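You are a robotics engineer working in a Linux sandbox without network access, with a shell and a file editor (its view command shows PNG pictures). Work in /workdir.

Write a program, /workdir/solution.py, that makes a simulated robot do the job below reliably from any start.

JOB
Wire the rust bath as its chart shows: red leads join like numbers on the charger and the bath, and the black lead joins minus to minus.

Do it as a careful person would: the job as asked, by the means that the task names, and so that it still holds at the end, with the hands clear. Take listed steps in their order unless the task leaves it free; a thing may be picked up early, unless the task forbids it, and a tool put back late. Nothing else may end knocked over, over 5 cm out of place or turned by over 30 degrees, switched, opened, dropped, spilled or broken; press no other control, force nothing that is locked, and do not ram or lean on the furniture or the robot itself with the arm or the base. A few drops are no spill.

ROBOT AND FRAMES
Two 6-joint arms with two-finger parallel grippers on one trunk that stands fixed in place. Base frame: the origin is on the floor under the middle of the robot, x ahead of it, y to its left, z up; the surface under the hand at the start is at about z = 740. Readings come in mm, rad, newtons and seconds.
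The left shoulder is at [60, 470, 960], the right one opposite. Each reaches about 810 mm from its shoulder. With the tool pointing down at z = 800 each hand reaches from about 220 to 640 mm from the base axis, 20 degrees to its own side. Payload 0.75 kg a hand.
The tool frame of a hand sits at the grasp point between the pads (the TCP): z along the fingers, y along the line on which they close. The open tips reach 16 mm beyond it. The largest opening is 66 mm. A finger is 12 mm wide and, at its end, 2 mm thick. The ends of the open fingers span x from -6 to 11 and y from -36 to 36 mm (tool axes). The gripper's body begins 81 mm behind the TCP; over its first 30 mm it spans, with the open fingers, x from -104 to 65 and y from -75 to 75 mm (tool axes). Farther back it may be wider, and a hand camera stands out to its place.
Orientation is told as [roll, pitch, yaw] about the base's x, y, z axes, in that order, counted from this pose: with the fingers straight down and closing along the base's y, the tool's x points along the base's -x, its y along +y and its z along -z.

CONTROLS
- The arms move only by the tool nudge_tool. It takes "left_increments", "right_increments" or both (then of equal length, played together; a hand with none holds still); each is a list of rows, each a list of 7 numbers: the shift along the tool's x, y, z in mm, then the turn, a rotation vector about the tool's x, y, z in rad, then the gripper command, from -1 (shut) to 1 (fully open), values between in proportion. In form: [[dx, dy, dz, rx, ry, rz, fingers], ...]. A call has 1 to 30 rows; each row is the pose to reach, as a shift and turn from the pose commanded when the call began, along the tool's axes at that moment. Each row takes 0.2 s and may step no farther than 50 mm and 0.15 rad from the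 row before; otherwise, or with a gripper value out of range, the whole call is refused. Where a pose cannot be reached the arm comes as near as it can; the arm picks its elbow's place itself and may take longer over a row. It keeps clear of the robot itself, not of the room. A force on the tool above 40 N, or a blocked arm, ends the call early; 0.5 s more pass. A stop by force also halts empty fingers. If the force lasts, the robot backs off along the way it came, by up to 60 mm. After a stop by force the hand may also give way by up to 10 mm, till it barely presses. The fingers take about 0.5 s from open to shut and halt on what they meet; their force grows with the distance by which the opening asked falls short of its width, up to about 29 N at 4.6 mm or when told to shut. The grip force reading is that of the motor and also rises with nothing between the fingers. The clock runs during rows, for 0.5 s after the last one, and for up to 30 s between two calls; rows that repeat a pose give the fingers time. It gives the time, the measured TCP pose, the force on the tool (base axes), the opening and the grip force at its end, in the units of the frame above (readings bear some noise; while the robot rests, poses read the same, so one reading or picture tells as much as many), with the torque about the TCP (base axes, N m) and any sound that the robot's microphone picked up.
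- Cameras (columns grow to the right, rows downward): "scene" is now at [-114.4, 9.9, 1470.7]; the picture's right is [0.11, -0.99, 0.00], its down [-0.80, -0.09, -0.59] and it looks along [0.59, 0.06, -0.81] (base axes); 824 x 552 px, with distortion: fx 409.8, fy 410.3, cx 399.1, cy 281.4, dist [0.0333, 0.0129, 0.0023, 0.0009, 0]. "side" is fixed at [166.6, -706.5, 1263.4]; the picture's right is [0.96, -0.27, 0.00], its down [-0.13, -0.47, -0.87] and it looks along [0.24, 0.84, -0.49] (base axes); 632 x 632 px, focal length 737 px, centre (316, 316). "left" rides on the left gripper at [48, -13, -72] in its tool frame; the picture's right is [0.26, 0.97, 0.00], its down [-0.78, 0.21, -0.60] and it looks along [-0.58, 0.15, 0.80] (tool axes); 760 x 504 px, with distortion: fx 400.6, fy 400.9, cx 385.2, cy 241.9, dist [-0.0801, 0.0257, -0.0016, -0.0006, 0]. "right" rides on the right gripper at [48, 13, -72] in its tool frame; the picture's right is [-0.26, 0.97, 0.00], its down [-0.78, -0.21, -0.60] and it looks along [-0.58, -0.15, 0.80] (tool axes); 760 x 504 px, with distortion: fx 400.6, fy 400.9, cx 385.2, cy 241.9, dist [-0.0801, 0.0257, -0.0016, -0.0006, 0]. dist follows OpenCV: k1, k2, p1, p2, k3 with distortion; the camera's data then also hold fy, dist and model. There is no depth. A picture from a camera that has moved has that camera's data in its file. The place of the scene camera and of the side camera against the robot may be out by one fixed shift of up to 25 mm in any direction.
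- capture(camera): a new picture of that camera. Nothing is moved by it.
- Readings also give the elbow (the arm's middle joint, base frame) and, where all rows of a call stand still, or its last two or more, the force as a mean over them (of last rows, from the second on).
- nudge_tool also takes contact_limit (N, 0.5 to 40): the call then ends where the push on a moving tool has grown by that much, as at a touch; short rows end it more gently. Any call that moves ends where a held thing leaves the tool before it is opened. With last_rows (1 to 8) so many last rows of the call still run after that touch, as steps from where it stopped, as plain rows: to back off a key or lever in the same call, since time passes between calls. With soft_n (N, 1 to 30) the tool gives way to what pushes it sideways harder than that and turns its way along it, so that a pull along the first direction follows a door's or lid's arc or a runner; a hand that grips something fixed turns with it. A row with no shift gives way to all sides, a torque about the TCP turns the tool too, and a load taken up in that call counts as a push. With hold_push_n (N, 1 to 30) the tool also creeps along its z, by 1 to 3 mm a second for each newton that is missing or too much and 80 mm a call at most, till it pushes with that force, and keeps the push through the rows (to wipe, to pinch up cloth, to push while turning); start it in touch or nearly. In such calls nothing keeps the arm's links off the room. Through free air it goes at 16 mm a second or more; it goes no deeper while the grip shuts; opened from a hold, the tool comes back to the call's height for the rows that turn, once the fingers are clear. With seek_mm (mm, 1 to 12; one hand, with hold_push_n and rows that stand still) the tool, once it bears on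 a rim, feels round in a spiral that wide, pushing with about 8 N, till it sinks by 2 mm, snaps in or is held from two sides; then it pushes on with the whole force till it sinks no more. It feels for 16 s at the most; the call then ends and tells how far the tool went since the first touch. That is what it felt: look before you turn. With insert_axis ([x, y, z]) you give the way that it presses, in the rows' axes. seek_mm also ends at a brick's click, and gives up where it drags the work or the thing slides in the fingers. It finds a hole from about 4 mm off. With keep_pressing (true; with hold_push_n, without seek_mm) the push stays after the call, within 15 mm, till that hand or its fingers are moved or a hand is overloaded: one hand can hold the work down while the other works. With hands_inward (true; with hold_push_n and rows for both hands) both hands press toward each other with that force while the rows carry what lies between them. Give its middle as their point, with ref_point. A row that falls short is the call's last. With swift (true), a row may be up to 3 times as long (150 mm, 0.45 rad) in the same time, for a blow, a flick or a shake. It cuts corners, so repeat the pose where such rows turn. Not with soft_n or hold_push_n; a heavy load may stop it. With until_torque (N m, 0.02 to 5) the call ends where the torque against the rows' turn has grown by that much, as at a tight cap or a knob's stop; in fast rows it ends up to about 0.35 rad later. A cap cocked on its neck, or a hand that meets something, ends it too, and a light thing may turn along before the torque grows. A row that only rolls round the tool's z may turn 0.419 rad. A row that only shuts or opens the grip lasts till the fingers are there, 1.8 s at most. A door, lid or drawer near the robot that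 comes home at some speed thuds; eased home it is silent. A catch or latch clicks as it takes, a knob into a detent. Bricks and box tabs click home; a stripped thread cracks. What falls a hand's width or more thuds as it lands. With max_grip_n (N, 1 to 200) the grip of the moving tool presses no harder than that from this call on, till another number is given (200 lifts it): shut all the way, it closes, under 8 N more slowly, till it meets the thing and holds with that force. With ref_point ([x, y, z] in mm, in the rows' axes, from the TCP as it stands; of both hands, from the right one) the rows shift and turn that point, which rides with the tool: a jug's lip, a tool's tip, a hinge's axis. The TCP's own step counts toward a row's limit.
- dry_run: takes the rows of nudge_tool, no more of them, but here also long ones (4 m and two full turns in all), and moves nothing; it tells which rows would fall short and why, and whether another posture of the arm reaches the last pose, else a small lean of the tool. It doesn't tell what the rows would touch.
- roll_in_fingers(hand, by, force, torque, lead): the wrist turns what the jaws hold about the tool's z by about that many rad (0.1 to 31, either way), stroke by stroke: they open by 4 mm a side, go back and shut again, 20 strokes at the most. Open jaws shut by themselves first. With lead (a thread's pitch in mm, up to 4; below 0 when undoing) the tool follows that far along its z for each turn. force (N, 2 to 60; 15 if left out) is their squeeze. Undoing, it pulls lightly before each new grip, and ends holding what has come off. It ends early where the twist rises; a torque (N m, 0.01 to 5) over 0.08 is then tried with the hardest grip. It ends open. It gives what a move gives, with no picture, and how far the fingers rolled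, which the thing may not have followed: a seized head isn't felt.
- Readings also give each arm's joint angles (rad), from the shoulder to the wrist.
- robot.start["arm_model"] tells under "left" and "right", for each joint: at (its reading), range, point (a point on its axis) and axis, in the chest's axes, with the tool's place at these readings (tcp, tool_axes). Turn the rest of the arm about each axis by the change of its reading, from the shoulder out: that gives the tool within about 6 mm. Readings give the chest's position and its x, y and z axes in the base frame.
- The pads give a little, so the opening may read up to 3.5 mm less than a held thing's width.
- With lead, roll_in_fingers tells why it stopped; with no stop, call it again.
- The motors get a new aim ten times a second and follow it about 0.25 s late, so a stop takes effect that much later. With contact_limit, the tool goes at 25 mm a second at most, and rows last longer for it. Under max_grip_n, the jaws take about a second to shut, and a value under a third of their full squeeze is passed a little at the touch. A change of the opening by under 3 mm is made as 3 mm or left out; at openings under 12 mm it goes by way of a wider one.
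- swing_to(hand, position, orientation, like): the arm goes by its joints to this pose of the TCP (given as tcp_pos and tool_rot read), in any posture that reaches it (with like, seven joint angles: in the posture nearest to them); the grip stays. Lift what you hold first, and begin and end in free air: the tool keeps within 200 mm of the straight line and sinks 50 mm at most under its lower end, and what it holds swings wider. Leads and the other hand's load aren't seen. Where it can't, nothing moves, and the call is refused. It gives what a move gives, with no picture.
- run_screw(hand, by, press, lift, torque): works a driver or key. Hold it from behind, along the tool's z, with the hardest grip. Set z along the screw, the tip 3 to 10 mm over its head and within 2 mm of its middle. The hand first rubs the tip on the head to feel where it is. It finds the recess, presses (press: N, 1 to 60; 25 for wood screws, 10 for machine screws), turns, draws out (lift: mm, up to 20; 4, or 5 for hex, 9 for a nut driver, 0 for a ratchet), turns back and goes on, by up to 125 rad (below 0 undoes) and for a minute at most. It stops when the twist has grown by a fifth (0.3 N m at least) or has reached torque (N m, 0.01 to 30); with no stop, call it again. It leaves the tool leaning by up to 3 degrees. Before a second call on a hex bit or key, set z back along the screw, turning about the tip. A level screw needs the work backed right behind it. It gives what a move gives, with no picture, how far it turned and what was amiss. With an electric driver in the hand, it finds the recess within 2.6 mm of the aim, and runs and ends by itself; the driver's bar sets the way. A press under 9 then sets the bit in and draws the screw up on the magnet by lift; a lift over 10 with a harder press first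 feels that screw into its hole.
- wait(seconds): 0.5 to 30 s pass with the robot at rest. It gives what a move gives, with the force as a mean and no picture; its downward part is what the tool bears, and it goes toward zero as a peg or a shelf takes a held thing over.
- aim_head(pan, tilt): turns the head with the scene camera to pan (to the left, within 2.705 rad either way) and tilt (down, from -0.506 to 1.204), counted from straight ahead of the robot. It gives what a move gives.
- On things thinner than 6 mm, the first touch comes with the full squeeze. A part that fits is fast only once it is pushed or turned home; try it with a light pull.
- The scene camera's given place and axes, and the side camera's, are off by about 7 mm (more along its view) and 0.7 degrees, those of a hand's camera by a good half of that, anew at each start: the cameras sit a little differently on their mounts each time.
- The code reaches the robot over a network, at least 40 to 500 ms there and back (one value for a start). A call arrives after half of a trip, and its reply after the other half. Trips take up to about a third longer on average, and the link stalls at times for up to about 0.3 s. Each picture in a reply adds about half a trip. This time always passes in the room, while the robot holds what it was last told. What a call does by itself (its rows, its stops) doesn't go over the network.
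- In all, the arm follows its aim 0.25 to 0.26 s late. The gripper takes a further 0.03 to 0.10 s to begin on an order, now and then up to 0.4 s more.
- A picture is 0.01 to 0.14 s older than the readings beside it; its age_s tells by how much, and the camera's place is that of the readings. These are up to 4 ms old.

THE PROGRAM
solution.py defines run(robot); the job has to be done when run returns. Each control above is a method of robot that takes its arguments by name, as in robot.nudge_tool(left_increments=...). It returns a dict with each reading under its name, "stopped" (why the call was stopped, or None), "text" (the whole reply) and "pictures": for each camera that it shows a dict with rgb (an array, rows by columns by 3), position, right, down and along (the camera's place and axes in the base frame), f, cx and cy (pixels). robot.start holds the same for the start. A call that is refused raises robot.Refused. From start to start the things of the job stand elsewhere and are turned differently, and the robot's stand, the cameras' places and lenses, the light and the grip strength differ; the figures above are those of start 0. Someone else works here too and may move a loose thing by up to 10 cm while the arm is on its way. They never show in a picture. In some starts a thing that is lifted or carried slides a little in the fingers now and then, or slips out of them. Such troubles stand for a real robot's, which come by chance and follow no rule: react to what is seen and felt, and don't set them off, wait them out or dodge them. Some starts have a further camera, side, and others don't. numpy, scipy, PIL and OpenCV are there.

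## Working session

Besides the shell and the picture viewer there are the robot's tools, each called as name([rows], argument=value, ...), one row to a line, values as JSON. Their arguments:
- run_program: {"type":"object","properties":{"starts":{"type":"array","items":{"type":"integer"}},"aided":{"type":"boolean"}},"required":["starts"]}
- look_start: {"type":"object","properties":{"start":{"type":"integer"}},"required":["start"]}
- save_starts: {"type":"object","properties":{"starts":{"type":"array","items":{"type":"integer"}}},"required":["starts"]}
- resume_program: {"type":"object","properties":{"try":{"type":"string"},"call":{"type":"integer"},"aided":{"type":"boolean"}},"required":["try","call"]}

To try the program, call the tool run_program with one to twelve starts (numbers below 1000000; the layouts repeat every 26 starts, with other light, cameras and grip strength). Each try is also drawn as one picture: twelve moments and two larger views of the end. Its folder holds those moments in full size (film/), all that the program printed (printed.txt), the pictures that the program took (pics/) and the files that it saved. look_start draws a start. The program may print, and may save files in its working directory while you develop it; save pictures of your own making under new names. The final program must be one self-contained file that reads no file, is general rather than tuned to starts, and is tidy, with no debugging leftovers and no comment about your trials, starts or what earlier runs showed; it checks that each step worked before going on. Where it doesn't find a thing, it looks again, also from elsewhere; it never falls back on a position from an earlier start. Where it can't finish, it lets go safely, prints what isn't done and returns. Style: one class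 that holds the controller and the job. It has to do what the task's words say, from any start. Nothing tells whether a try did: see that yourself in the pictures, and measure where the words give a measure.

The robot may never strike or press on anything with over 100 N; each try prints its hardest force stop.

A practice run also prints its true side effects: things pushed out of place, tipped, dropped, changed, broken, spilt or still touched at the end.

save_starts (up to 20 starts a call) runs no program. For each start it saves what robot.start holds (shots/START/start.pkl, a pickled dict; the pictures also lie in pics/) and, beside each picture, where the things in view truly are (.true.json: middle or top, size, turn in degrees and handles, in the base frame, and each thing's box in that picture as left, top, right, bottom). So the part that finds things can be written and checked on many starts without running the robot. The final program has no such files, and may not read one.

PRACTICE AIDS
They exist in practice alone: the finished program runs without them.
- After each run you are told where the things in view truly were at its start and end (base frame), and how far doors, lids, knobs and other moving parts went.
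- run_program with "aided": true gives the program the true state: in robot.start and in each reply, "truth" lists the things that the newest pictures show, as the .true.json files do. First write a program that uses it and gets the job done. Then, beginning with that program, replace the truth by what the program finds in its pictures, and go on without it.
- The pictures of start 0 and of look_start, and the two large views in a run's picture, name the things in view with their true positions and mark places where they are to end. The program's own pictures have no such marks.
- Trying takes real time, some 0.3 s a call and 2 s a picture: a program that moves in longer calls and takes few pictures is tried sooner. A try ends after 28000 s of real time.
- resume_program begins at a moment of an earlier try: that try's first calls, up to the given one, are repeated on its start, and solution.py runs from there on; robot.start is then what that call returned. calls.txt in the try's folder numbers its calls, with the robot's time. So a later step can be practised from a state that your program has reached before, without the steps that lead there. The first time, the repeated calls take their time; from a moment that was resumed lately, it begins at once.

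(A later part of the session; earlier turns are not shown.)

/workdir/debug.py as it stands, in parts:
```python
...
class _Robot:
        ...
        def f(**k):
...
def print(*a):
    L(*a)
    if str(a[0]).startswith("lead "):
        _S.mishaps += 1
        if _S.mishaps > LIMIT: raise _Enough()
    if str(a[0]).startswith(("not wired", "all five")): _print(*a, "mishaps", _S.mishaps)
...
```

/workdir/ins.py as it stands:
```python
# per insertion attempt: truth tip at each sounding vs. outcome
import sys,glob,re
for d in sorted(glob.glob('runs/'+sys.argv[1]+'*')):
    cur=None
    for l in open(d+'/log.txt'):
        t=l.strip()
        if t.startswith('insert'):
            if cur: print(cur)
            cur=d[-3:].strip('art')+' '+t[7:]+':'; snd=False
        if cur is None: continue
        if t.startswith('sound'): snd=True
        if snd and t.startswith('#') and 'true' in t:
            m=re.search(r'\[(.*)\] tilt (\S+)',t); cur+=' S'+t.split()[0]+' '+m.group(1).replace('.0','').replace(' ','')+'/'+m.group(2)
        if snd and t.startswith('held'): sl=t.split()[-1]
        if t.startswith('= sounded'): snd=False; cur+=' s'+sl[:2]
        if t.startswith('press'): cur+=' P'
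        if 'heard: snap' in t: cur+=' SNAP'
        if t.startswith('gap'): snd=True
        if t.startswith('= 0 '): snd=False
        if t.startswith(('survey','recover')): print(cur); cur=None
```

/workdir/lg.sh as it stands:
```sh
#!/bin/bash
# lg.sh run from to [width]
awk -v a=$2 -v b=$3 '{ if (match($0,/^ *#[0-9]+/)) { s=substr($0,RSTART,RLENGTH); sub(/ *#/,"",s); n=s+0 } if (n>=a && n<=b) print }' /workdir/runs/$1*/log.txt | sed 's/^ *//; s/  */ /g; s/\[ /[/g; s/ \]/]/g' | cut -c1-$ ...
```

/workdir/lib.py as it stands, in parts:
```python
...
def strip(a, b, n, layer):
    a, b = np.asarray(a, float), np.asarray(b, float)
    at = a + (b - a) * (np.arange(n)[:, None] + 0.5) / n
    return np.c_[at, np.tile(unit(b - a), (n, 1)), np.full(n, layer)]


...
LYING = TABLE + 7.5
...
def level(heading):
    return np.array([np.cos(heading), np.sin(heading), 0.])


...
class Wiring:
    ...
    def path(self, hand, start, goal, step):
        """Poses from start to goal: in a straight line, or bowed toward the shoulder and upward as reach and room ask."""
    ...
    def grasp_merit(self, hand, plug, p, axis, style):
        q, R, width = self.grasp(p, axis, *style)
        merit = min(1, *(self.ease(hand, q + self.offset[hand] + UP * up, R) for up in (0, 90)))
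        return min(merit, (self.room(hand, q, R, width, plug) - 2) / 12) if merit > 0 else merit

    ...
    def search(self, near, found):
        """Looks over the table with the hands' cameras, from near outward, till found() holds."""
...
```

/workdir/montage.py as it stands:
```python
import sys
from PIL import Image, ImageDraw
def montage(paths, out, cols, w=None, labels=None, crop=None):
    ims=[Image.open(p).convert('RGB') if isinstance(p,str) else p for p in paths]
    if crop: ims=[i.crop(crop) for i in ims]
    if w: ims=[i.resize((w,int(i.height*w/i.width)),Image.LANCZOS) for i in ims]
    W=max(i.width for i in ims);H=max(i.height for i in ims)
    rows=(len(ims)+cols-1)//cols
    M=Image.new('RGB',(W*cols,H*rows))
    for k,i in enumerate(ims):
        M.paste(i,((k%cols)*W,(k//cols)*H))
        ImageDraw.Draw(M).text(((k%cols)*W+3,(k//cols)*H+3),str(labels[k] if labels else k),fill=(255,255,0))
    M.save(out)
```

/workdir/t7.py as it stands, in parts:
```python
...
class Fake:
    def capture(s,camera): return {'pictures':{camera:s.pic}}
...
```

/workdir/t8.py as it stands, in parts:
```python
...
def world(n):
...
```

```bash
cd /workdir && for a in "6 168 204" "6 597 623" "7 69 83" "7 799 813" "3 540 559"; do set -- $a; echo "== $a"; ./lg.sh 025_start$1 $2 $3 130 | awk '/^lower/{lo=$0} /^= -?[0-9]/{print prev} /^dev|^= sounded|pic/{print} {prev=$0}' | cut -c1-120; done
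```

```text
== 6 168 204
#169 t221 l 2 c[508.3 141.8 859.4] -> [508.4 139.5 863.] F [-1. -0. 7.] w 13.6 
#170 pic left true [518.0, 162.0, 847.0] tilt 1 yaw 45.0
dev charger [532.2 96.7 826.2] [0.1 -0. 0.1] d [-0.8 0. 0.] score 0.60 [23, 21, 24, 11, 0]
= sounded [-0.9 0.5 12.6]
#176 t227 l 2 c[505.4 134.9 860.1] -> [506.2 133.7 863.2] F [-1. 0. 4.] w 13.6 
#180 t232 l 3 c[506. 133.9 863.1] -> [506. 133.7 863.1] F [-1. 2. 3.] w 13.6 
#181 pic left true [516.0, 156.0, 847.0] tilt 2 yaw 45.0
dev charger [531.9 96.6 826.4] [-0. -0. 0.] d [-0.2 -0.1 0.2] score 0.61 [24, 20, 24, 13, 0]
= sounded [-1.4 0.7 13.4]
#188 t240 l 2 c[504.3 134.8 860.3] -> [503.5 134. 863.2] F [-4. 1. 4.] w 13.6 
#192 t245 l 3 c[503.1 134.2 863.2] -> [502.4 133.8 863.] F [-1. -0. 1.] w 13.6 
#193 pic left true [512.0, 156.0, 847.0] tilt 2 yaw 45.0
dev charger [532.4 96.8 826.4] [-0. -0. 0.] d [0.5 0.2 -0.1] score 0.61 [25, 21, 24, 17, 0]
= sounded [-0.9 0.5 12.2]
#199 t251 l 2 c[506. 135.1 860.] -> [506.4 134. 862.4] F [-4. 2. 6.] w 13.6 
#203 t256 l 3 c[506. 134.3 861.9] -> [505.9 134.1 861.8] F [-6. 3. 6.] w 13.6 
#204 pic left true [516.0, 157.0, 846.0] tilt 3 yaw 45.0
dev charger [532.4 96.5 826.5] [-0.1 0. -0.] d [0.1 -0.3 0.1] score 0.54 [16, 18, 24, 8, 0]
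= sounded [-0.4 0.2 9.7]
== 6 597 623
#598 t731 l 2 c[507.2 105. 862.1] -> [508.2 103.7 866.2] F [-2. 1. 1.] w 13.6 
#599 pic left true [519.0, 125.0, 847.0] tilt 2 yaw -1.0
dev charger [531.4 98.5 826.7] [0.1 0. 0.2] d [-1. 0. 0.2] score 0.61 [25, 9, 20, 7, 2]
= sounded [0.5 0.7 15.2]
#606 t738 l 2 c[503.3 98. 860.9] -> [504.5 96.3 866.2] F [-2. 1. 1.] w 13.6 
#610 t743 l 3 c[504.5 96.3 865.8] -> [504.5 96.1 865.8] F [-0. -1. 2.] w 13.6 
#611 pic left true [516.0, 117.0, 847.0] tilt 2 yaw -1.0
dev charger [531.2 98.6 826.9] [-0. -0.1 0.1] d [-0.2 0.2 0.2] score 0.55 [19, 8, 16, 8, 5]
= sounded [0.6 0.4 14.1]
#618 t751 l 2 c[504. 98.6 860.5] -> [503.2 96.1 866.] F [0. 0. 3.] w 13.6 
#622 t756 l 3 c[503.4 96.4 865.9] -> [503.3 96.2 865.8] F [0. 1. 5.] w 13.6 
#623 pic left true [514.0, 117.0, 847.0] tilt 1 yaw -1.0
dev charger [531.4 99. 826.5] [0.1 -0. 0.] d [0.3 0.4 -0.4] score 0.62 [25, 10, 19, 8, 5]
= sounded [0.7 0.5 14.3]
== 7 69 83
#70 t95 l 2 c[530.2 70.1 883.2] -> [531.2 69.2 885.5] F [0. 1. 3.] w 13.7 
#71 pic left true [537.0, 69.0, 873.0] tilt 1 yaw 140.0
dev bath [578.1 -24.2 848.] [0. -0. -0.1] d [-1.2 0.1 0.5] score 0.46 [0, 20, 0, 0, 5]
= sounded [0.8 0. 11.2]
#77 t102 l 2 c[529.5 63.6 882.6] -> [530.3 63. 890.1] F [1. -1. 1.] w 13.7 
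#82 t109 l 3 c[527.2 64.7 884.7] -> [526.7 64.4 884.8] F [2. -0. 1.] w 13.7 
#83 pic left true [533.0, 64.0, 872.0] tilt 4 yaw 138.0
dev bath [577.9 -24. 847.8] [0.2 -0. 0.] d [-0.4 0.2 -0.2] score 0.37 [0, 18, 0, 0, 0]
dev bath [579.5 -23.9 847.7] [0.1 -0.2 0.5] d [1.2 0.3 -0.4] score 0.45 [0, 18, 0, 0, 2]
= sounded [0.2 -0.2 11.2]
== 7 799 813
#800 t1048 r 2 c[544.1 -38.4 882.1] -> [544.5 -37.2 886.5] F [-2. -2. 4.] w 13.7 ['stops so far: 1, the hardest at 40 N'
#801 pic right true [549.0, -31.0, 873.0] tilt 1 yaw -147.0
dev bath [575.4 -27.7 847.5] [0. 0. 0.] d [0.3 0.1 -0.2] score 0.40 [0, 6, 0, 0, 24]
dev bath [576.1 -27.3 847.2] [0.2 0. 0.4] d [0.9 0.5 -0.5] score 0.42 [0, 6, 0, 0, 24]
= sounded [2.4 -0.3 12.5]
#806 t1054 r 2 c[543. -32.2 888.5] -> [544.7 -31.4 896.5] F [1. 1. 1.] w 13.7 ['stops so far: 1, the hardest at 40 N']
#812 t1062 r 3 c[542.6 -33.9 885.4] -> [542.5 -33.7 885.4] F [3. 2. 2.] w 13.7 ['stops so far: 1, the hardest at 40 N']
#813 pic right true [547.0, -27.0, 872.0] tilt 2 yaw -147.0
dev bath [575.9 -27.9 847.7] [0. -0. -0.] d [-0.2 -0.2 0.5] score 0.42 [0, 5, 0, 0, 22]
dev bath [576.2 -27.8 847.6] [0. 0. -0.] d [0. -0.2 0.4] score 0.42 [0, 6, 0, 0, 22]
= sounded [2.9 0.3 9.3]
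== 3 540 559
#541 t881 r 2 c[499.1 -112.8 889.4] -> [499.9 -113.1 892.6] F [-1. 0. 6.] w 13.6 
#542 pic right true [505.0, -125.0, 873.0] tilt 1 yaw 154.0
dev bath [550.7 -21.8 853.4] [-0.1 0. -0.] d [0.4 0.4 -0.6] score 0.38 [0, 0, 0, 12, 10]
dev bath [550.8 -21.9 853.4] [-0.1 -0.1 -0.1] d [0.5 0.3 -0.6] score 0.38 [0, 0, 0, 12, 11]
= sounded [4.1 0.2 9.1]
#554 t898 r 2 c[504.3 -106.3 889.6] -> [505. -108.7 892.6] F [-3. -2. 4.] w 13.6 
#558 t904 r 3 c[505. -109. 892.7] -> [504.9 -109.1 892.6] F [0. 4. 3.] w 13.6 
#559 pic right true [510.0, -121.0, 873.0] tilt 2 yaw 153.0
dev bath [550.6 -21.7 853.3] [-0. 0. -0.1] d [0.1 -0. -0.2] score 0.41 [0, 0, 0, 14, 10]
dev bath [550.6 -21.7 853.3] [-0.1 0.1 -0.2] d [0.1 -0. -0.3] score 0.40 [0, 0, 0, 14, 8]
= sounded [3.5 0. 10.4]
```

```bash
cd /workdir && ./lg.sh 025_start6 171 188 100 | grep -E "^#.* c\[|^lower"; ./lg.sh 025_start6 600 618 100 | grep -E "^#.* c\[|^lower";  ./lg.sh 025_start3 543 554 100 | grep -E "^#.* c\[|^lower"
```

```text
#171 t222 l 3 c[508.4 139.5 872.] -> [507.7 139.9 864.] F [-2. 0. -2.] w 13.6 
#172 t223 l 2 c[505.4 134.9 871.1] -> [504. 134.9 870.3] F [-0. 0. -2.] w 13.6 
lower left [505.4 134.9 863.1] R[-5. 4. -59.] 3
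#173 t224 l 3 c[505.4 134.9 867.6] -> [506. 133.6 873.4] F [-4. 2. 2.] w 13.6 
#174 t225 l 2 c[505.4 134.9 865.1] -> [507. 135.1 867.3] F [1. -2. 1.] w 13.6 
#175 t226 l 2 c[505.4 134.9 862.6] -> [506. 134.9 863.8] F [-2. 3. 1.] w 13.6 
#176 t227 l 2 c[505.4 134.9 860.1] -> [506.2 133.7 863.2] F [-1. 0. 4.] w 13.6 
#177 t229 l 3 c[506.2 133.7 863.2] F5 -> [506.2 133.7 863.1] F [-1. 1. 8.] w 13.6 
#178 t230 l 3 c[506.3 133.7 863.1] F7 -> [506. 133.7 863.2] F [1. -1. 10.] w 13.6 
#179 t231 l 3 c[506.3 133.6 863.3] F10 -> [506. 133.9 863.1] F [3. 0. 14.] w 13.6 
#180 t232 l 3 c[506. 133.9 863.1] -> [506. 133.7 863.1] F [-1. 2. 3.] w 13.6 
#182 t234 l 3 c[506. 133.7 872.1] -> [505.1 134. 866.9] F [-0. 1. -1.] w 13.6 
#183 t235 l 2 c[504.3 134.8 871.3] -> [505.4 134.4 872.6] F [4. -2. -2.] w 13.6 
lower left [504.3 134.8 863.3] R[-5. 4. -59.] 3
#184 t236 l 3 c[504.3 134.8 870.3] -> [504.2 134.9 871.7] F [1. -1. 1.] w 13.6 
#185 t237 l 2 c[504.3 134.8 867.8] -> [503.9 133.9 870.] F [-4. 3. 0.] w 13.6 
#186 t238 l 2 c[504.3 134.8 865.3] -> [505.1 134.4 868.2] F [0. -1. 2.] w 13.6 
#187 t239 l 2 c[504.3 134.8 862.8] -> [503.2 134.7 863.4] F [-1. 2. 2.] w 13.6 
#188 t240 l 2 c[504.3 134.8 860.3] -> [503.5 134. 863.2] F [-4. 1. 4.] w 13.6 
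#600 t732 l 3 c[508.2 103.7 875.2] -> [506.2 103.2 869.3] F [0. 0. -3.] w 13.6 
#601 t733 l 2 c[503.3 98. 874.4] -> [502.9 98.4 873.9] F [0. 1. -3.] w 13.6 
lower left [503.3 98. 866.4] R[-5. 3. -58.] 3
#602 t734 l 3 c[503.3 98. 870.9] -> [504. 96.7 877.1] F [-2. 3. 0.] w 13.6 
#603 t735 l 2 c[503.3 98. 868.4] -> [504.1 97. 871.5] F [1. -0. 2.] w 13.6 
#604 t736 l 2 c[503.3 98. 865.9] -> [504.1 97.1 869.7] F [-1. 2. 1.] w 13.6 
#605 t737 l 2 c[503.3 98. 863.4] -> [504.6 97.8 868.3] F [-2. 3. 2.] w 13.6 
#606 t738 l 2 c[503.3 98. 860.9] -> [504.5 96.3 866.2] F [-2. 1. 1.] w 13.6 
#607 t740 l 4 c[504.5 96.3 866.2] F5 -> [504.7 96.1 865.8] F [-3. -0. 10.] w 13.6 
#608 t741 l 3 c[504.7 96.1 865.8] F7 -> [504.4 96.1 865.8] F [0. -2. 14.] w 13.6 
#609 t742 l 3 c[504.6 96. 865.9] F10 -> [504.5 96.3 865.8] F [1. 0. 15.] w 13.6 
#610 t743 l 3 c[504.5 96.3 865.8] -> [504.5 96.1 865.8] F [-0. -1. 2.] w 13.6 
#612 t745 l 3 c[504.5 96.1 874.8] -> [502.6 96.7 868.9] F [-0. -0. -2.] w 13.6 
#613 t746 l 2 c[504. 98.6 874.] -> [505.6 98.9 873.8] F [2. -2. -3.] w 13.6 
lower left [504. 98.6 866.] R[-5. 3. -58.] 3
#614 t747 l 3 c[504. 98.6 870.5] -> [504.5 97.5 874.9] F [-0. 1. 0.] w 13.6 
#615 t748 l 2 c[504. 98.6 868.] -> [505.3 97.6 872.4] F [0. -0. 2.] w 13.6 
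#616 t749 l 2 c[504. 98.6 865.5] -> [504.1 97.1 869.6] F [2. 0. 0.] w 13.6 
#617 t750 l 2 c[504. 98.6 863.] -> [503.7 97.4 866.4] F [1. -0. 0.] w 13.6 
#618 t751 l 2 c[504. 98.6 860.5] -> [503.2 96.1 866.] F [0. 0. 3.] w 13.6 
#543 t883 r 3 c[499.9 -113.1 901.6] -> [498.6 -113.7 892.6] F [0. 0. -2.] w 13.6 
#544 t885 r 3 c[504.3 -106.3 900.6] -> [504.3 -107. 904.9] F [-3. -3. 1.] w 13.6 
#545 t886 r 2 c[504.3 -106.3 900.6] -> [505.3 -106.2 904.9] F [-3. -3. 1.] w 13.6 
#546 t887 r 2 c[504.3 -106.3 900.6] -> [505. -104.5 901.2] F [1. 2. 1.] w 13.6 
#547 t889 r 3 c[504.3 -106.3 900.6] -> [503.2 -107.1 897.] F [3. 3. -2.] w 13.6 
#548 t890 r 2 c[504.3 -106.3 900.6] -> [502.9 -107.7 897.4] F [-1. -1. -2.] w 13.6 
#549 t891 r 2 c[504.3 -106.3 900.6] -> [505.6 -105.5 901.9] F [-1. -1. -2.] w 13.6 
lower right [504.3 -106.3 892.6] R[1. -2. -58.] 3
#550 t893 r 2 c[504.3 -106.3 899.6] -> [505. -104.7 901.] F [3. 4. -1.] w 13.6 
#551 t894 r 3 c[504.3 -106.3 897.1] -> [504.1 -105.8 899.2] F [2. -0. 1.] w 13.6 
#552 t896 r 2 c[504.3 -106.3 894.6] -> [504.9 -108.4 895.5] F [-1. -4. 1.] w 13.6 
#553 t897 r 2 c[504.3 -106.3 892.1] -> [504.8 -108. 893.2] F [-0. -2. 1.] w 13.6 
#554 t898 r 2 c[504.3 -106.3 889.6] -> [505. -108.7 892.6] F [-3. -2. 4.] w 13.6 
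```

```bash
cd /workdir && cat > t9.py <<'E'
from t8 import *
w=world(20); print([ (d.p.round(),round(np.degrees(d.heading))) for d in w.devices]); print(w.robot.start['arm_model']['left']['range'])
w.plugs=[]
H=np.arange(-180,180,15)
print('heading   ',''.join('%4d'%h for h in H))
for style in ((w.SLANT,0,False),(np.pi/2,0,False)):
  print(style)
  for x in (260,330,400):
    for y in (250,150,50,-50,-120):
        print('%4d %4d  '%(x,y),''.join('%4s'%('%d'%min(9,10*m) if m>0 else '.') for m in [w.grasp_merit('left',None,np.array([x,y,LYING]),level(np.radians(h)),style) for h in H]))
E
python3 t9.py
```

```text
[(array([572., 277., 820.]), -3), (array([551.,  28., 846.]), -3)]
[[-3.05433, 3.05433], [-1.81514, 1.22173], [0.0, 0.0], [0.03491, 3.10669], [-3.05433, 3.05433], [-1.8326, 2.19911], [-3.05433, 3.05433]]
heading    -180-165-150-135-120-105 -90 -75 -60 -45 -30 -15   0  15  30  45  60  75  90 105 120 135 150 165
(np.float64(0.8901179185171081), 0, False)
 260  250      9   9   9   9   9   9   6   .   .   .   .   .   .   .   .   .   .   .   6   9   9   9   9   9
 260  150      8   9   9   9   9   9   6   .   .   .   .   .   .   .   .   .   .   .   6   9   9   9   9   8
 260   50      3   6   9   9   9   9   6   .   .   .   .   .   .   .   .   .   .   .   .   .   .   .   .   3
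 260  -50      .   .   9   9   9   9   3   .   .   .   .   .   .   .   .   .   .   .   .   .   .   .   .   .
 260 -120      .   .   .   0   9   9   5   .   .   .   .   .   .   .   .   .   .   .   .   .   .   .   .   .
 330  250      .   .   .   9   9   9   9   9   6   .   .   .   .   .   .   5   9   9   9   9   9   .   .   .
 330  150      .   .   .   9   9   9   9   7   .   .   .   .   .   .   .   5   9   9   9   9   5   .   .   .
 330   50      .   .   .   .   9   9   9   3   .   0   .   .   .   .   .   5   1   .   .   .   .   .   .   .
 330  -50      .   .   .   .   6   9   8   .   .   2   .   .   .   .   .   .   .   .   .   .   .   .   .   .
 330 -120      .   .   .   .   .   9   9   3   .   5   .   .   .   .   .   .   .   .   .   .   .   .   .   .
 400  250      .   .   .   .   .   .   9   9   8   0   .   3   9   9   9   9   9   8   .   .   .   .   .   .
 400  150      .   .   .   .   .   .   9   9   2   .   0   8   9   9   9   9   9   .   .   .   .   .   .   .
 400   50      .   .   .   .   .   .   .   .   .   .   3   9   9   9   9   3   .   .   .   .   .   .   .   .
 400  -50      .   .   .   .   .   .   .   .   .   1   9   9   9   .   .   .   .   .   .   .   .   .   .   .
 400 -120      .   .   .   .   .   .   .   .   .   9   5   .   .   .   .   .   .   .   .   .   .   .   .   .
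(1.5707963267948966, 0, False)
 260  250      9   9   9   9   6   4   6   4   .   .   0   9   9   9   9   9   6   4   6   4   6   9   9   9
 260  150      9   9   9   9   6   4   6   0   .   .   6   9   9   9   9   9   6   4   6   4   6   9   9   9
 260   50      9   9   9   9   6   4   5   .   .   1   9   9   9   9   9   9   6   4   6   4   6   9   9   9
 260  -50      8   8   8   8   6   4   2   .   .   4   8   8   8   8   8   8   6   4   6   4   6   8   8   8
 260 -120      .   .   .   .   .   .   .   .   .   .   .   .   .   .   .   .   .   .   .   .   .   .   .   .
 330  250      9   9   9   9   9   9   9   9   2   .   .   4   9   9   9   9   9   9   9   9   9   9   9   9
 330  150      9   9   9   9   9   9   9   4   .   .   1   9   9   9   9   9   9   9   9   9   9   9   9   9
 330   50      9   9   9   9   9   9   9   0   .   .   6   9   9   9   9   9   9   9   9   9   9   9   9   9
 330  -50      1   1   1   1   1   1   1   .   .   0   1   1   1   1   1   1   1   1   1   1   1   1   1   1
 330 -120      .   .   .   .   .   .   .   .   .   .   .   .   .   .   .   .   .   .   .   .   .   .   .   .
 400  250      9   9   9   9   9   9   9   9   6   .   .   0   9   9   9   9   9   9   9   9   9   9   9   9
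 400  150      .   7   2   .   .   .   .   .   0   .   .   .   .   9   2   .   .   .   .   .   0   .   .   .
 400   50      .   .   .   .   .   .   .   .   .   .   .   .   .   .   .   .   .   .   .   .   .   .   .   .
 400  -50      .   .   .   .   .   .   .   .   .   .   .   .   .   .   .   .   .   .   .   .   .   .   .   .
 400 -120      .   .   .   .   .   .   .   .   .   .   .   .   .   .   .   .   .   .   .   .   .   .   .   .
```

```bash
cd /workdir && ./lg.sh 025_start3 686 692 140 | grep -v "^held"; ./lg.sh 025_start7 364 367 140;  ./lg.sh 025_start7 671 679 140 | grep -A4 pic; ./lg.sh 025_start7 908 910 140; python3 - <<'E'
from montage import montage
import glob
F=[f'runs/025_start{s}/o{n:03d}.jpg' for s,n in [(3,686),(3,692),(7,367),(7,679),(7,910),(7,948)]]
import os; F=[f for f in F if os.path.exists(f)]
montage(F,'v/a.png',3,crop=(0,0,760,420),labels=[f[14:-4] for f in F],w=600)
E
```

```text
#686 pic left true [498.0, 159.0, 938.0] tilt 31 yaw 1.0
dev charger [527.2 222.4 816.9] [0.8 2.7 0.] d [-11.5 14.2 -10.9] score 0.80 [30, 30, 30, 3, 0]
#687 t1102 l 3 m[473.6 155.3 890.] -> [479.6 155.8 885.7] F [2. -2. 1.] w 13.6 
#688 t1104 l 3 c[473.6 155.3 890.] -> [472.9 155.7 893.2] F [4. -4. -1.] w 13.6 
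#689 pic left true [468.0, 159.0, 878.0] tilt 15 yaw 1.0
dev charger [540.1 215.2 824.] [-0.2 -1.3 -0.1] d [6.5 -5.4 6.6] score 0.80 [29, 30, 30, 12, 30]
#690 t1106 l 3 m[494.1 146.1 870.4] -> [495.1 142.1 891.3] F [-0. -0. 2.] w 13.6 
#691 t1107 l 3 c[494.1 146.1 870.4] -> [493.8 146. 871.5] F [0. -1. 0.] w 13.6 
#692 pic left true [492.0, 156.0, 852.0] tilt 1 yaw 1.0
dev charger [543.2 216.6 824.1] [1.4 0. -0.4] d [4.8 1.1 1.5] score 0.09 [0, 5, 3, 0, 4]
dev charger [548. 218.5 822.8] [1.6 -0.6 -2.1] d [9.6 3. 0.1] score 0.15 [0, 13, 2, 0, 5]
!! the left hand does not see the charger
!! the left hand does not see the charger
lead minus: the left hand does not see the charger
recover
put_back
#364 pic left true [392.0, 194.0, 808.0] tilt 91 yaw -1.0
held False 0.17 0.00 [5. -0.6 11.7] slant 51.1
held True 0.94 0.76 [0.5 0.7 15.2] slant 55.4
mount [(array([0.2, -0.5, 3.8]), np.float64(0.95)), (array([-1.7, 2.5, 0.4]), np.float64(0.98))] offset [array([-3.2, 13.1, 0.]), array([-10
insert charger 4
#365 t489 l 18 m[447.4 199.8 934.5] -> [447.8 195.7 942.8] F [3. -4. -1.] w 13.7 
#366 t491 l 6 c[517.4 199.8 949.5] -> [514.1 208.5 949.8] F [-4. 3. -2.] w 13.7 
#367 pic left true [511.0, 207.0, 936.0] tilt 85 yaw -72.0
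held False 0.09 0.06 [0.5 0.8 15.2] slant 55.4
held True 0.34 0.35 [0.6 -0.1 6.7] slant 82.1
!! the plug does not sit well in the fingers
!! the plug does not sit well in the fingers
lead 4: the plug does not sit well in the fingers
recover
put_back
lay [400. 187.5 747.5] [0.1 1. 0.] 28
#672 pic left true [514.0, 195.0, 855.0] tilt 1 yaw 16.0
held False 0.63 0.47 [4.9 0.5 14.3] slant 68.0
held True 0.86 0.94 [4.5 0.5 14.] slant 71.2
dev charger [552.6 220.3 824.3] [-0.3 -0.6 -0.2] d [-0.7 -3.8 2.2] score 0.43 [0, 0, 15, 19, 0]
dev charger [552.7 220.4 824.3] [-0.3 -0.6 -0.1] d [-0.6 -3.7 2.2] score 0.42 [0, 0, 13, 19, 0]
--
#679 pic left true [533.0, 192.0, 847.0] tilt 3 yaw 16.0
held False 0.63 0.82 [4.5 0.4 14.] slant 71.2
dev charger [550.6 220.6 824.] [0. 0. 0.] d [-1.4 -0.1 0.] score 0.00 [0, 0, 0, 0, 0]
dev charger [547.6 220.4 824.] [0. 0. 0.] d [-4.4 -0.4 0.] score 0.00 [0, 0, 0, 0, 0]
!! the left hand does not see the charger
#908 t1188 r 12 m[539.3 -140.4 962.9] -> [535.6 -142.2 962.6] F [6. 5. 0.] w 13.7 ['stops so far: 1, the hardest at 40 N']
#909 t1189 r 3 m[609.3 -140.4 977.9] -> [608.5 -142.9 997.] F [-7. -5. -3.] w 13.7 ['stops so far: 1, the hardest at 40 N']
#910 pic right true [608.0, -141.0, 981.0] tilt 31 yaw 174.0
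held False 0.89 0.82 [3.5 -0.6 14.9] slant 57.7
dev bath [603.2 16.2 846.9] [-0.3 0.3 -9.1] d [30.6 48.4 -0.8] score 0.09 [7, 0, 0, 0, 0]
!! the right hand does not see the bath
!! the right hand does not see the bath
lead 3: the right hand does not see the bath
recover
put_back
lay [430. -97.5 747.5] [0.7 -0.7 0.] 28
```

View /workdir/v/a.png

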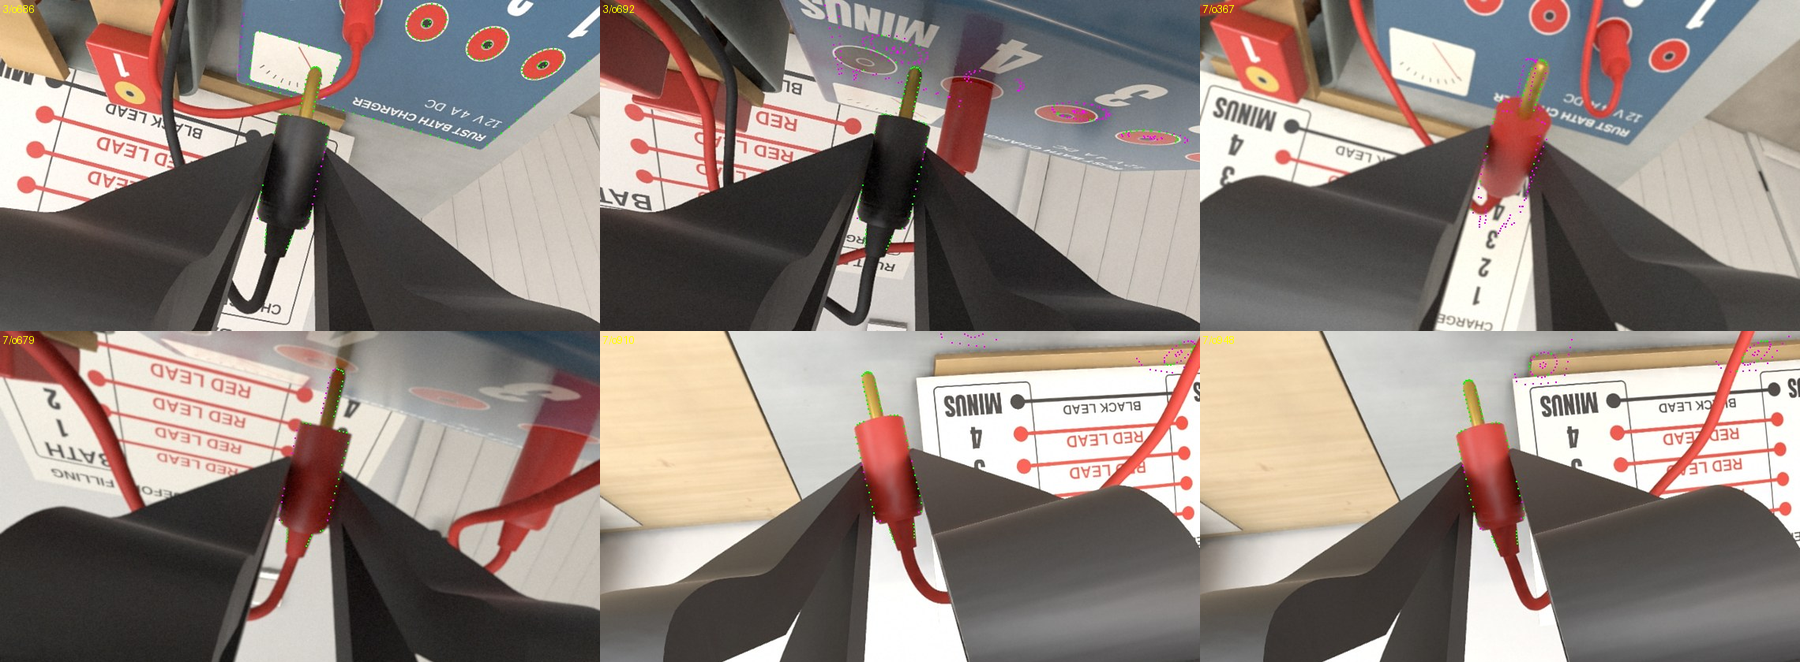

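```bash
cd /workdir && cat > solution.py <<'E'
def run(robot):
    for c in ("scene","left","side"):
        try: robot.capture(camera=c)
        except Exception as e: print(c,"no")
E
```

```text
(no output)
```

resume_program(try="025_start7", call=365, aided=true)

```text
start 7: the program ran to its end; ended at 490 s after 3 calls; force stops 0; side effects: rb lead2 a is still touched; picture: runs/026_start7/film.png
truly, at the start (base frame, mm): red lead middle [302.0, 92.0, 743.0]; red banana plug middle [298.0, 361.0, 747.0], turned 180.0 degrees; red banana plug middle [306.0, -177.0, 747.0], turned 179.0 degrees; red lead middle [336.0, 75.0, 743.0]; red banana plug middle [336.0, 344.0, 747.0], turned -180.0 degrees; red banana plug middle [336.0, -194.0, 747.0], turned 180.0 degrees; red lead middle [402.0, 77.0, 743.0]; red banana plug middle [402.0, 346.0, 747.0], turned -180.0 degrees; red banana plug middle [402.0, -192.0, 747.0], turned 180.0 degrees; red lead middle [476.0, 120.0, 743.0]; red banana plug middle [493.0, 388.0, 748.0], turned 111.0 degrees; red banana plug middle [459.0, -148.0, 747.0], turned 175.0 degrees; black lead middle [368.0, 67.0, 743.0]; black banana plug middle [367.0, 336.0, 747.0], turned 179.0 degrees; black banana plug middle [369.0, -202.0, 747.0], turned 178.0 degrees; blue charger middle [547.0, 225.0, 780.0], turned -85.0 degrees
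truly, at the end (base frame, mm): red lead middle [302.0, 92.0, 743.0]; red banana plug middle [298.0, 361.0, 747.0], turned -179.0 degrees; red banana plug middle [306.0, -177.0, 747.0], turned -179.0 degrees; red lead middle [336.0, 75.0, 743.0]; red banana plug middle [336.0, 344.0, 747.0], turned -180.0 degrees; red banana plug middle [336.0, -194.0, 747.0], turned 180.0 degrees; red lead middle [522.0, 35.0, 872.0]; red banana plug middle [443.0, 194.0, 930.0], turned -73.0 degrees; red banana plug middle [534.0, -111.0, 857.0], turned -174.0 degrees; red lead middle [504.0, 167.0, 825.0]; red banana plug middle [527.0, 261.0, 831.0], turned -45.0 degrees; red banana plug middle [534.0, 61.0, 857.0], turned 135.0 degrees; black lead middle [363.0, 68.0, 743.0]; black banana plug middle [362.0, 336.0, 747.0], turned -178.0 degrees; black banana plug middle [368.0, -200.0, 748.0], turned -177.0 degrees; blue charger middle [547.0, 225.0, 780.0], turned -85.0 degrees
```

```bash
cd /workdir
ls runs/026_start7/pics; python3 - <<'E'
from montage import montage
import glob
F=sorted(glob.glob('/workdir/runs/026_start7/pics/*.png'))[-3:]
montage(F,'/workdir/v/a.png',3,labels=[f[-14:] for f in F],w=660)
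E
```

```text
411_scene.json
411_scene.png
412_left.json
412_left.png
413_side.json
413_side.png
```

View /workdir/v/a.png

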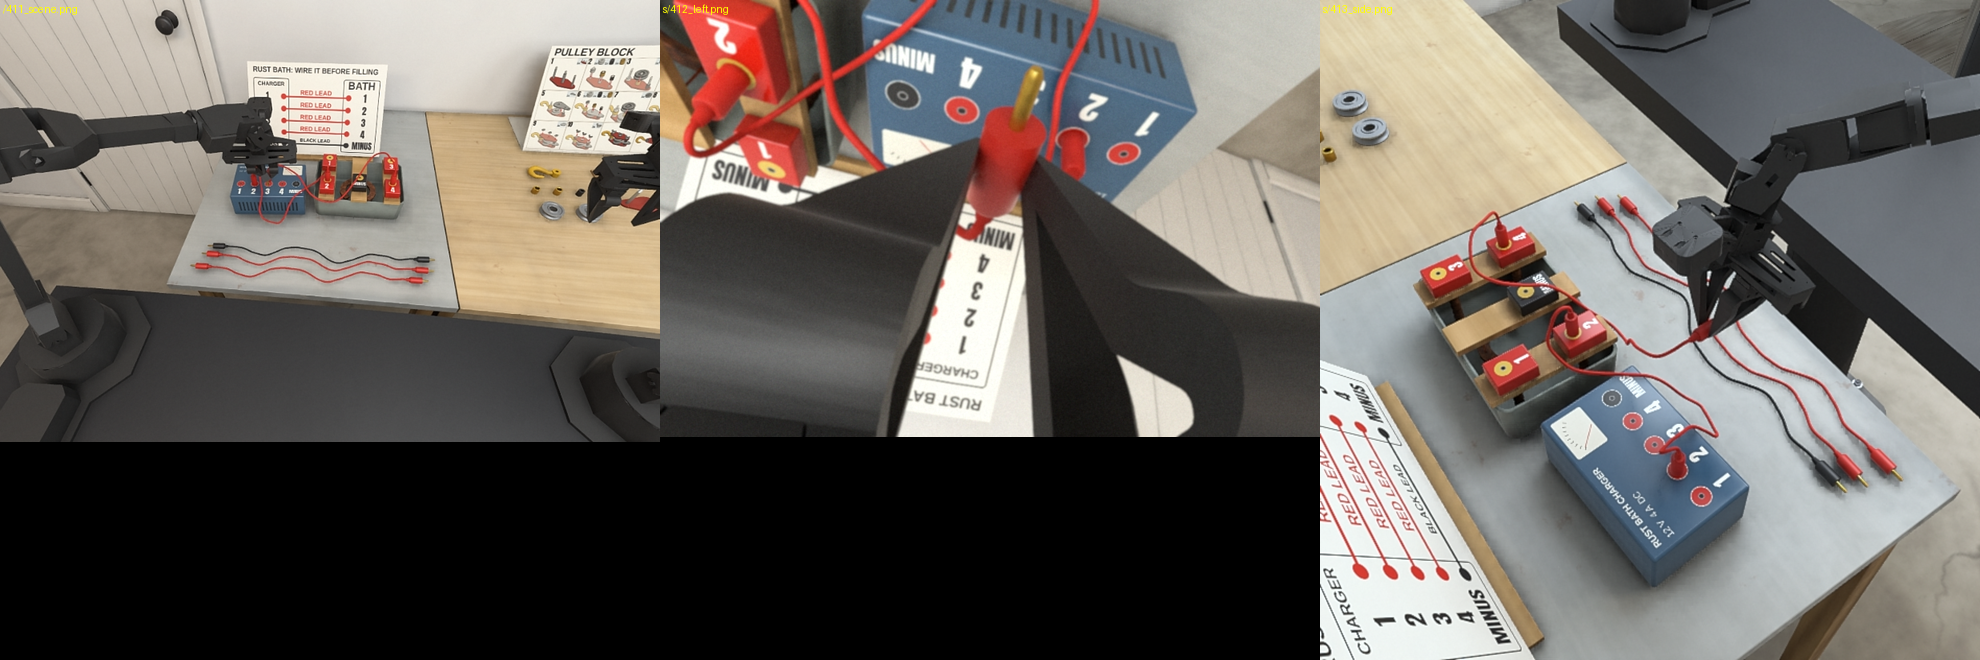

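```bash
cd /workdir && cat > pr.py <<'E'
# depth(lateral drift) per press step
import sys,glob,re,numpy as np
for d in sorted(glob.glob('runs/'+sys.argv[1]+'*')):
    cur=None; name=''
    for l in open(d+'/log.txt'):
        t=l.strip()
        if t.startswith('insert'): name=t[7]+t.split()[2][0]
        if t.startswith('press'): top=float(t.split()[-1]); cur=d.split('start')[1]+' '+name+':'; p0=None
        elif cur and t.startswith('#') and '->' in t:
            q=np.array(re.search(r'-> \[(.*?)\]',t).group(1).split(),float); F=re.search(r'\] F(\d+)',t)
            if p0 is None: p0=q; cur+=t.split()[0]
            if F: cur+=' %s:%.0f'%(F.group(1),top-q[2])+('(%.0f)'%np.linalg.norm((q-p0)[:2]) if np.linalg.norm((q-p0)[:2])>2.5 else '')
            if 'snap' in t: cur+='*'
        elif cur and t.startswith(('=','!!')): print(cur); cur=None
E
python3 pr.py 025
```

```text
0 b2:#157 5:4 7:6 10:10 10:12(3) 12:12 15:13 17:16(6) 17:18(5)* 17:19(12)
0 c2:#250 5:6 5:11 5:11 7:16* 7:16
0 c4:#305 5:1 7:6 7:9 7:12 7:13 10:17* 10:17
0 b4:#391 5:5 5:10 5:15* 5:16
0 cm:#440 5:4 5:6 7:10 7:16* 7:16
0 bm:#551 5:-1 5:0 5:0 7:1 10:1
0 bm:#568 5:1 7:1 10:1
0 bm:#580 5:0 5:0 7:0 10:0
0 bm:#656 5:8 5:11 5:16* 5:16
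0 c3:#707 5:3 7:3 10:3 12:3 15:3 17:3 20:3 22:3 25:3
1 b2:#78 5:4 5:5 7:10 7:12 7:13 10:17* 10:18
3 b4:#555 5:0 7:-0 10:-0
3 b4:#567 5:1 7:5 7:13 7:13 10:17* 10:16
3 c4:#656 5:5 7:11 7:11 10:16* 10:17
3 cm:#765 5:5 7:11 7:10 10:15 10:14 12:18* 12:17
3 bm:#862 5:6 5:6 7:10 7:9 10:15 10:14* 10:17(5)
3 c3:#917 5:3 5:4 7:5 7:10 7:10 10:13 10:12 12:14(4) 12:14(5) 15:18(9) 15:19(12) 15:21(16) 15:21(17) 17:22(19) 20:21(20) 22:22(23) 25:21(24)
6 b2:#79 5:4 7:6 10:10 10:10(3) 12:13 12:12 15:17* 15:17
6 c2:#177 5:-0 7:-0 10:-0
6 c2:#189 5:0 7:0 10:0
6 c2:#200 5:1 7:1 10:1
6 c2:#275 5:1 7:7 7:8 7:17* 7:17
6 c4:#327 5:4 5:5 7:6 10:11 10:9 12:17* 12:17(3)
6 b4:#416 5:1 7:1 10:2
6 b4:#431 5:7 5:7 7:9 7:9 10:10 12:10 15:11(3) 17:10(3) 20:13(5) 20:13(5) 22:26(7)* 22:26(7)
6 cm:#493 5:5 5:12 5:11 7:17* 7:17(3)
6 bm:#545 5:6 5:9 5:11 5:12 7:13(3) 10:13 12:13(7) 15:14(7) 17:16(10)* 17:17(12)
6 c3:#607 5:1 7:1 10:1
6 c3:#619 5:0 7:0 10:0
6 c3:#631 5:3 5:5 5:5 7:11 7:9 10:12 10:13 12:16* 12:16(4)
6 b3:#690 5:3 7:3 10:3 12:3 15:3 17:3 20:3 22:3(3) 25:5(4) 25:24(13) 25:26(8)
6 b3:#708 5:27 5:26 7:28 7:28 10:29(4) 10:29(5) 12:31(8)
7 b2:#78 5:-1 5:0 7:0 10:1
7 b2:#93 5:4 5:4 7:4 10:5 12:6(3) 15:9 15:8(3) 17:18* 17:18
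7 c2:#184 5:4 5:4 7:7 7:11 7:10 10:12 10:12 12:17* 12:17
7 b4:#308 5:4 5:5 7:8 7:10(3) 7:16(3)* 7:16(3)
7 cm:#745 5:2 7:2 10:2
7 cm:#757 5:6 7:10 7:9 10:11 10:15* 10:17(3)
7 bm:#807 5:-5 5:-0 5:1 7:1 10:1
7 bm:#824 5:8 5:10 5:13 5:14 7:16* 7:16(3)
7 c3:#878 5:5 7:11 7:10 10:12 12:15* 12:16
```

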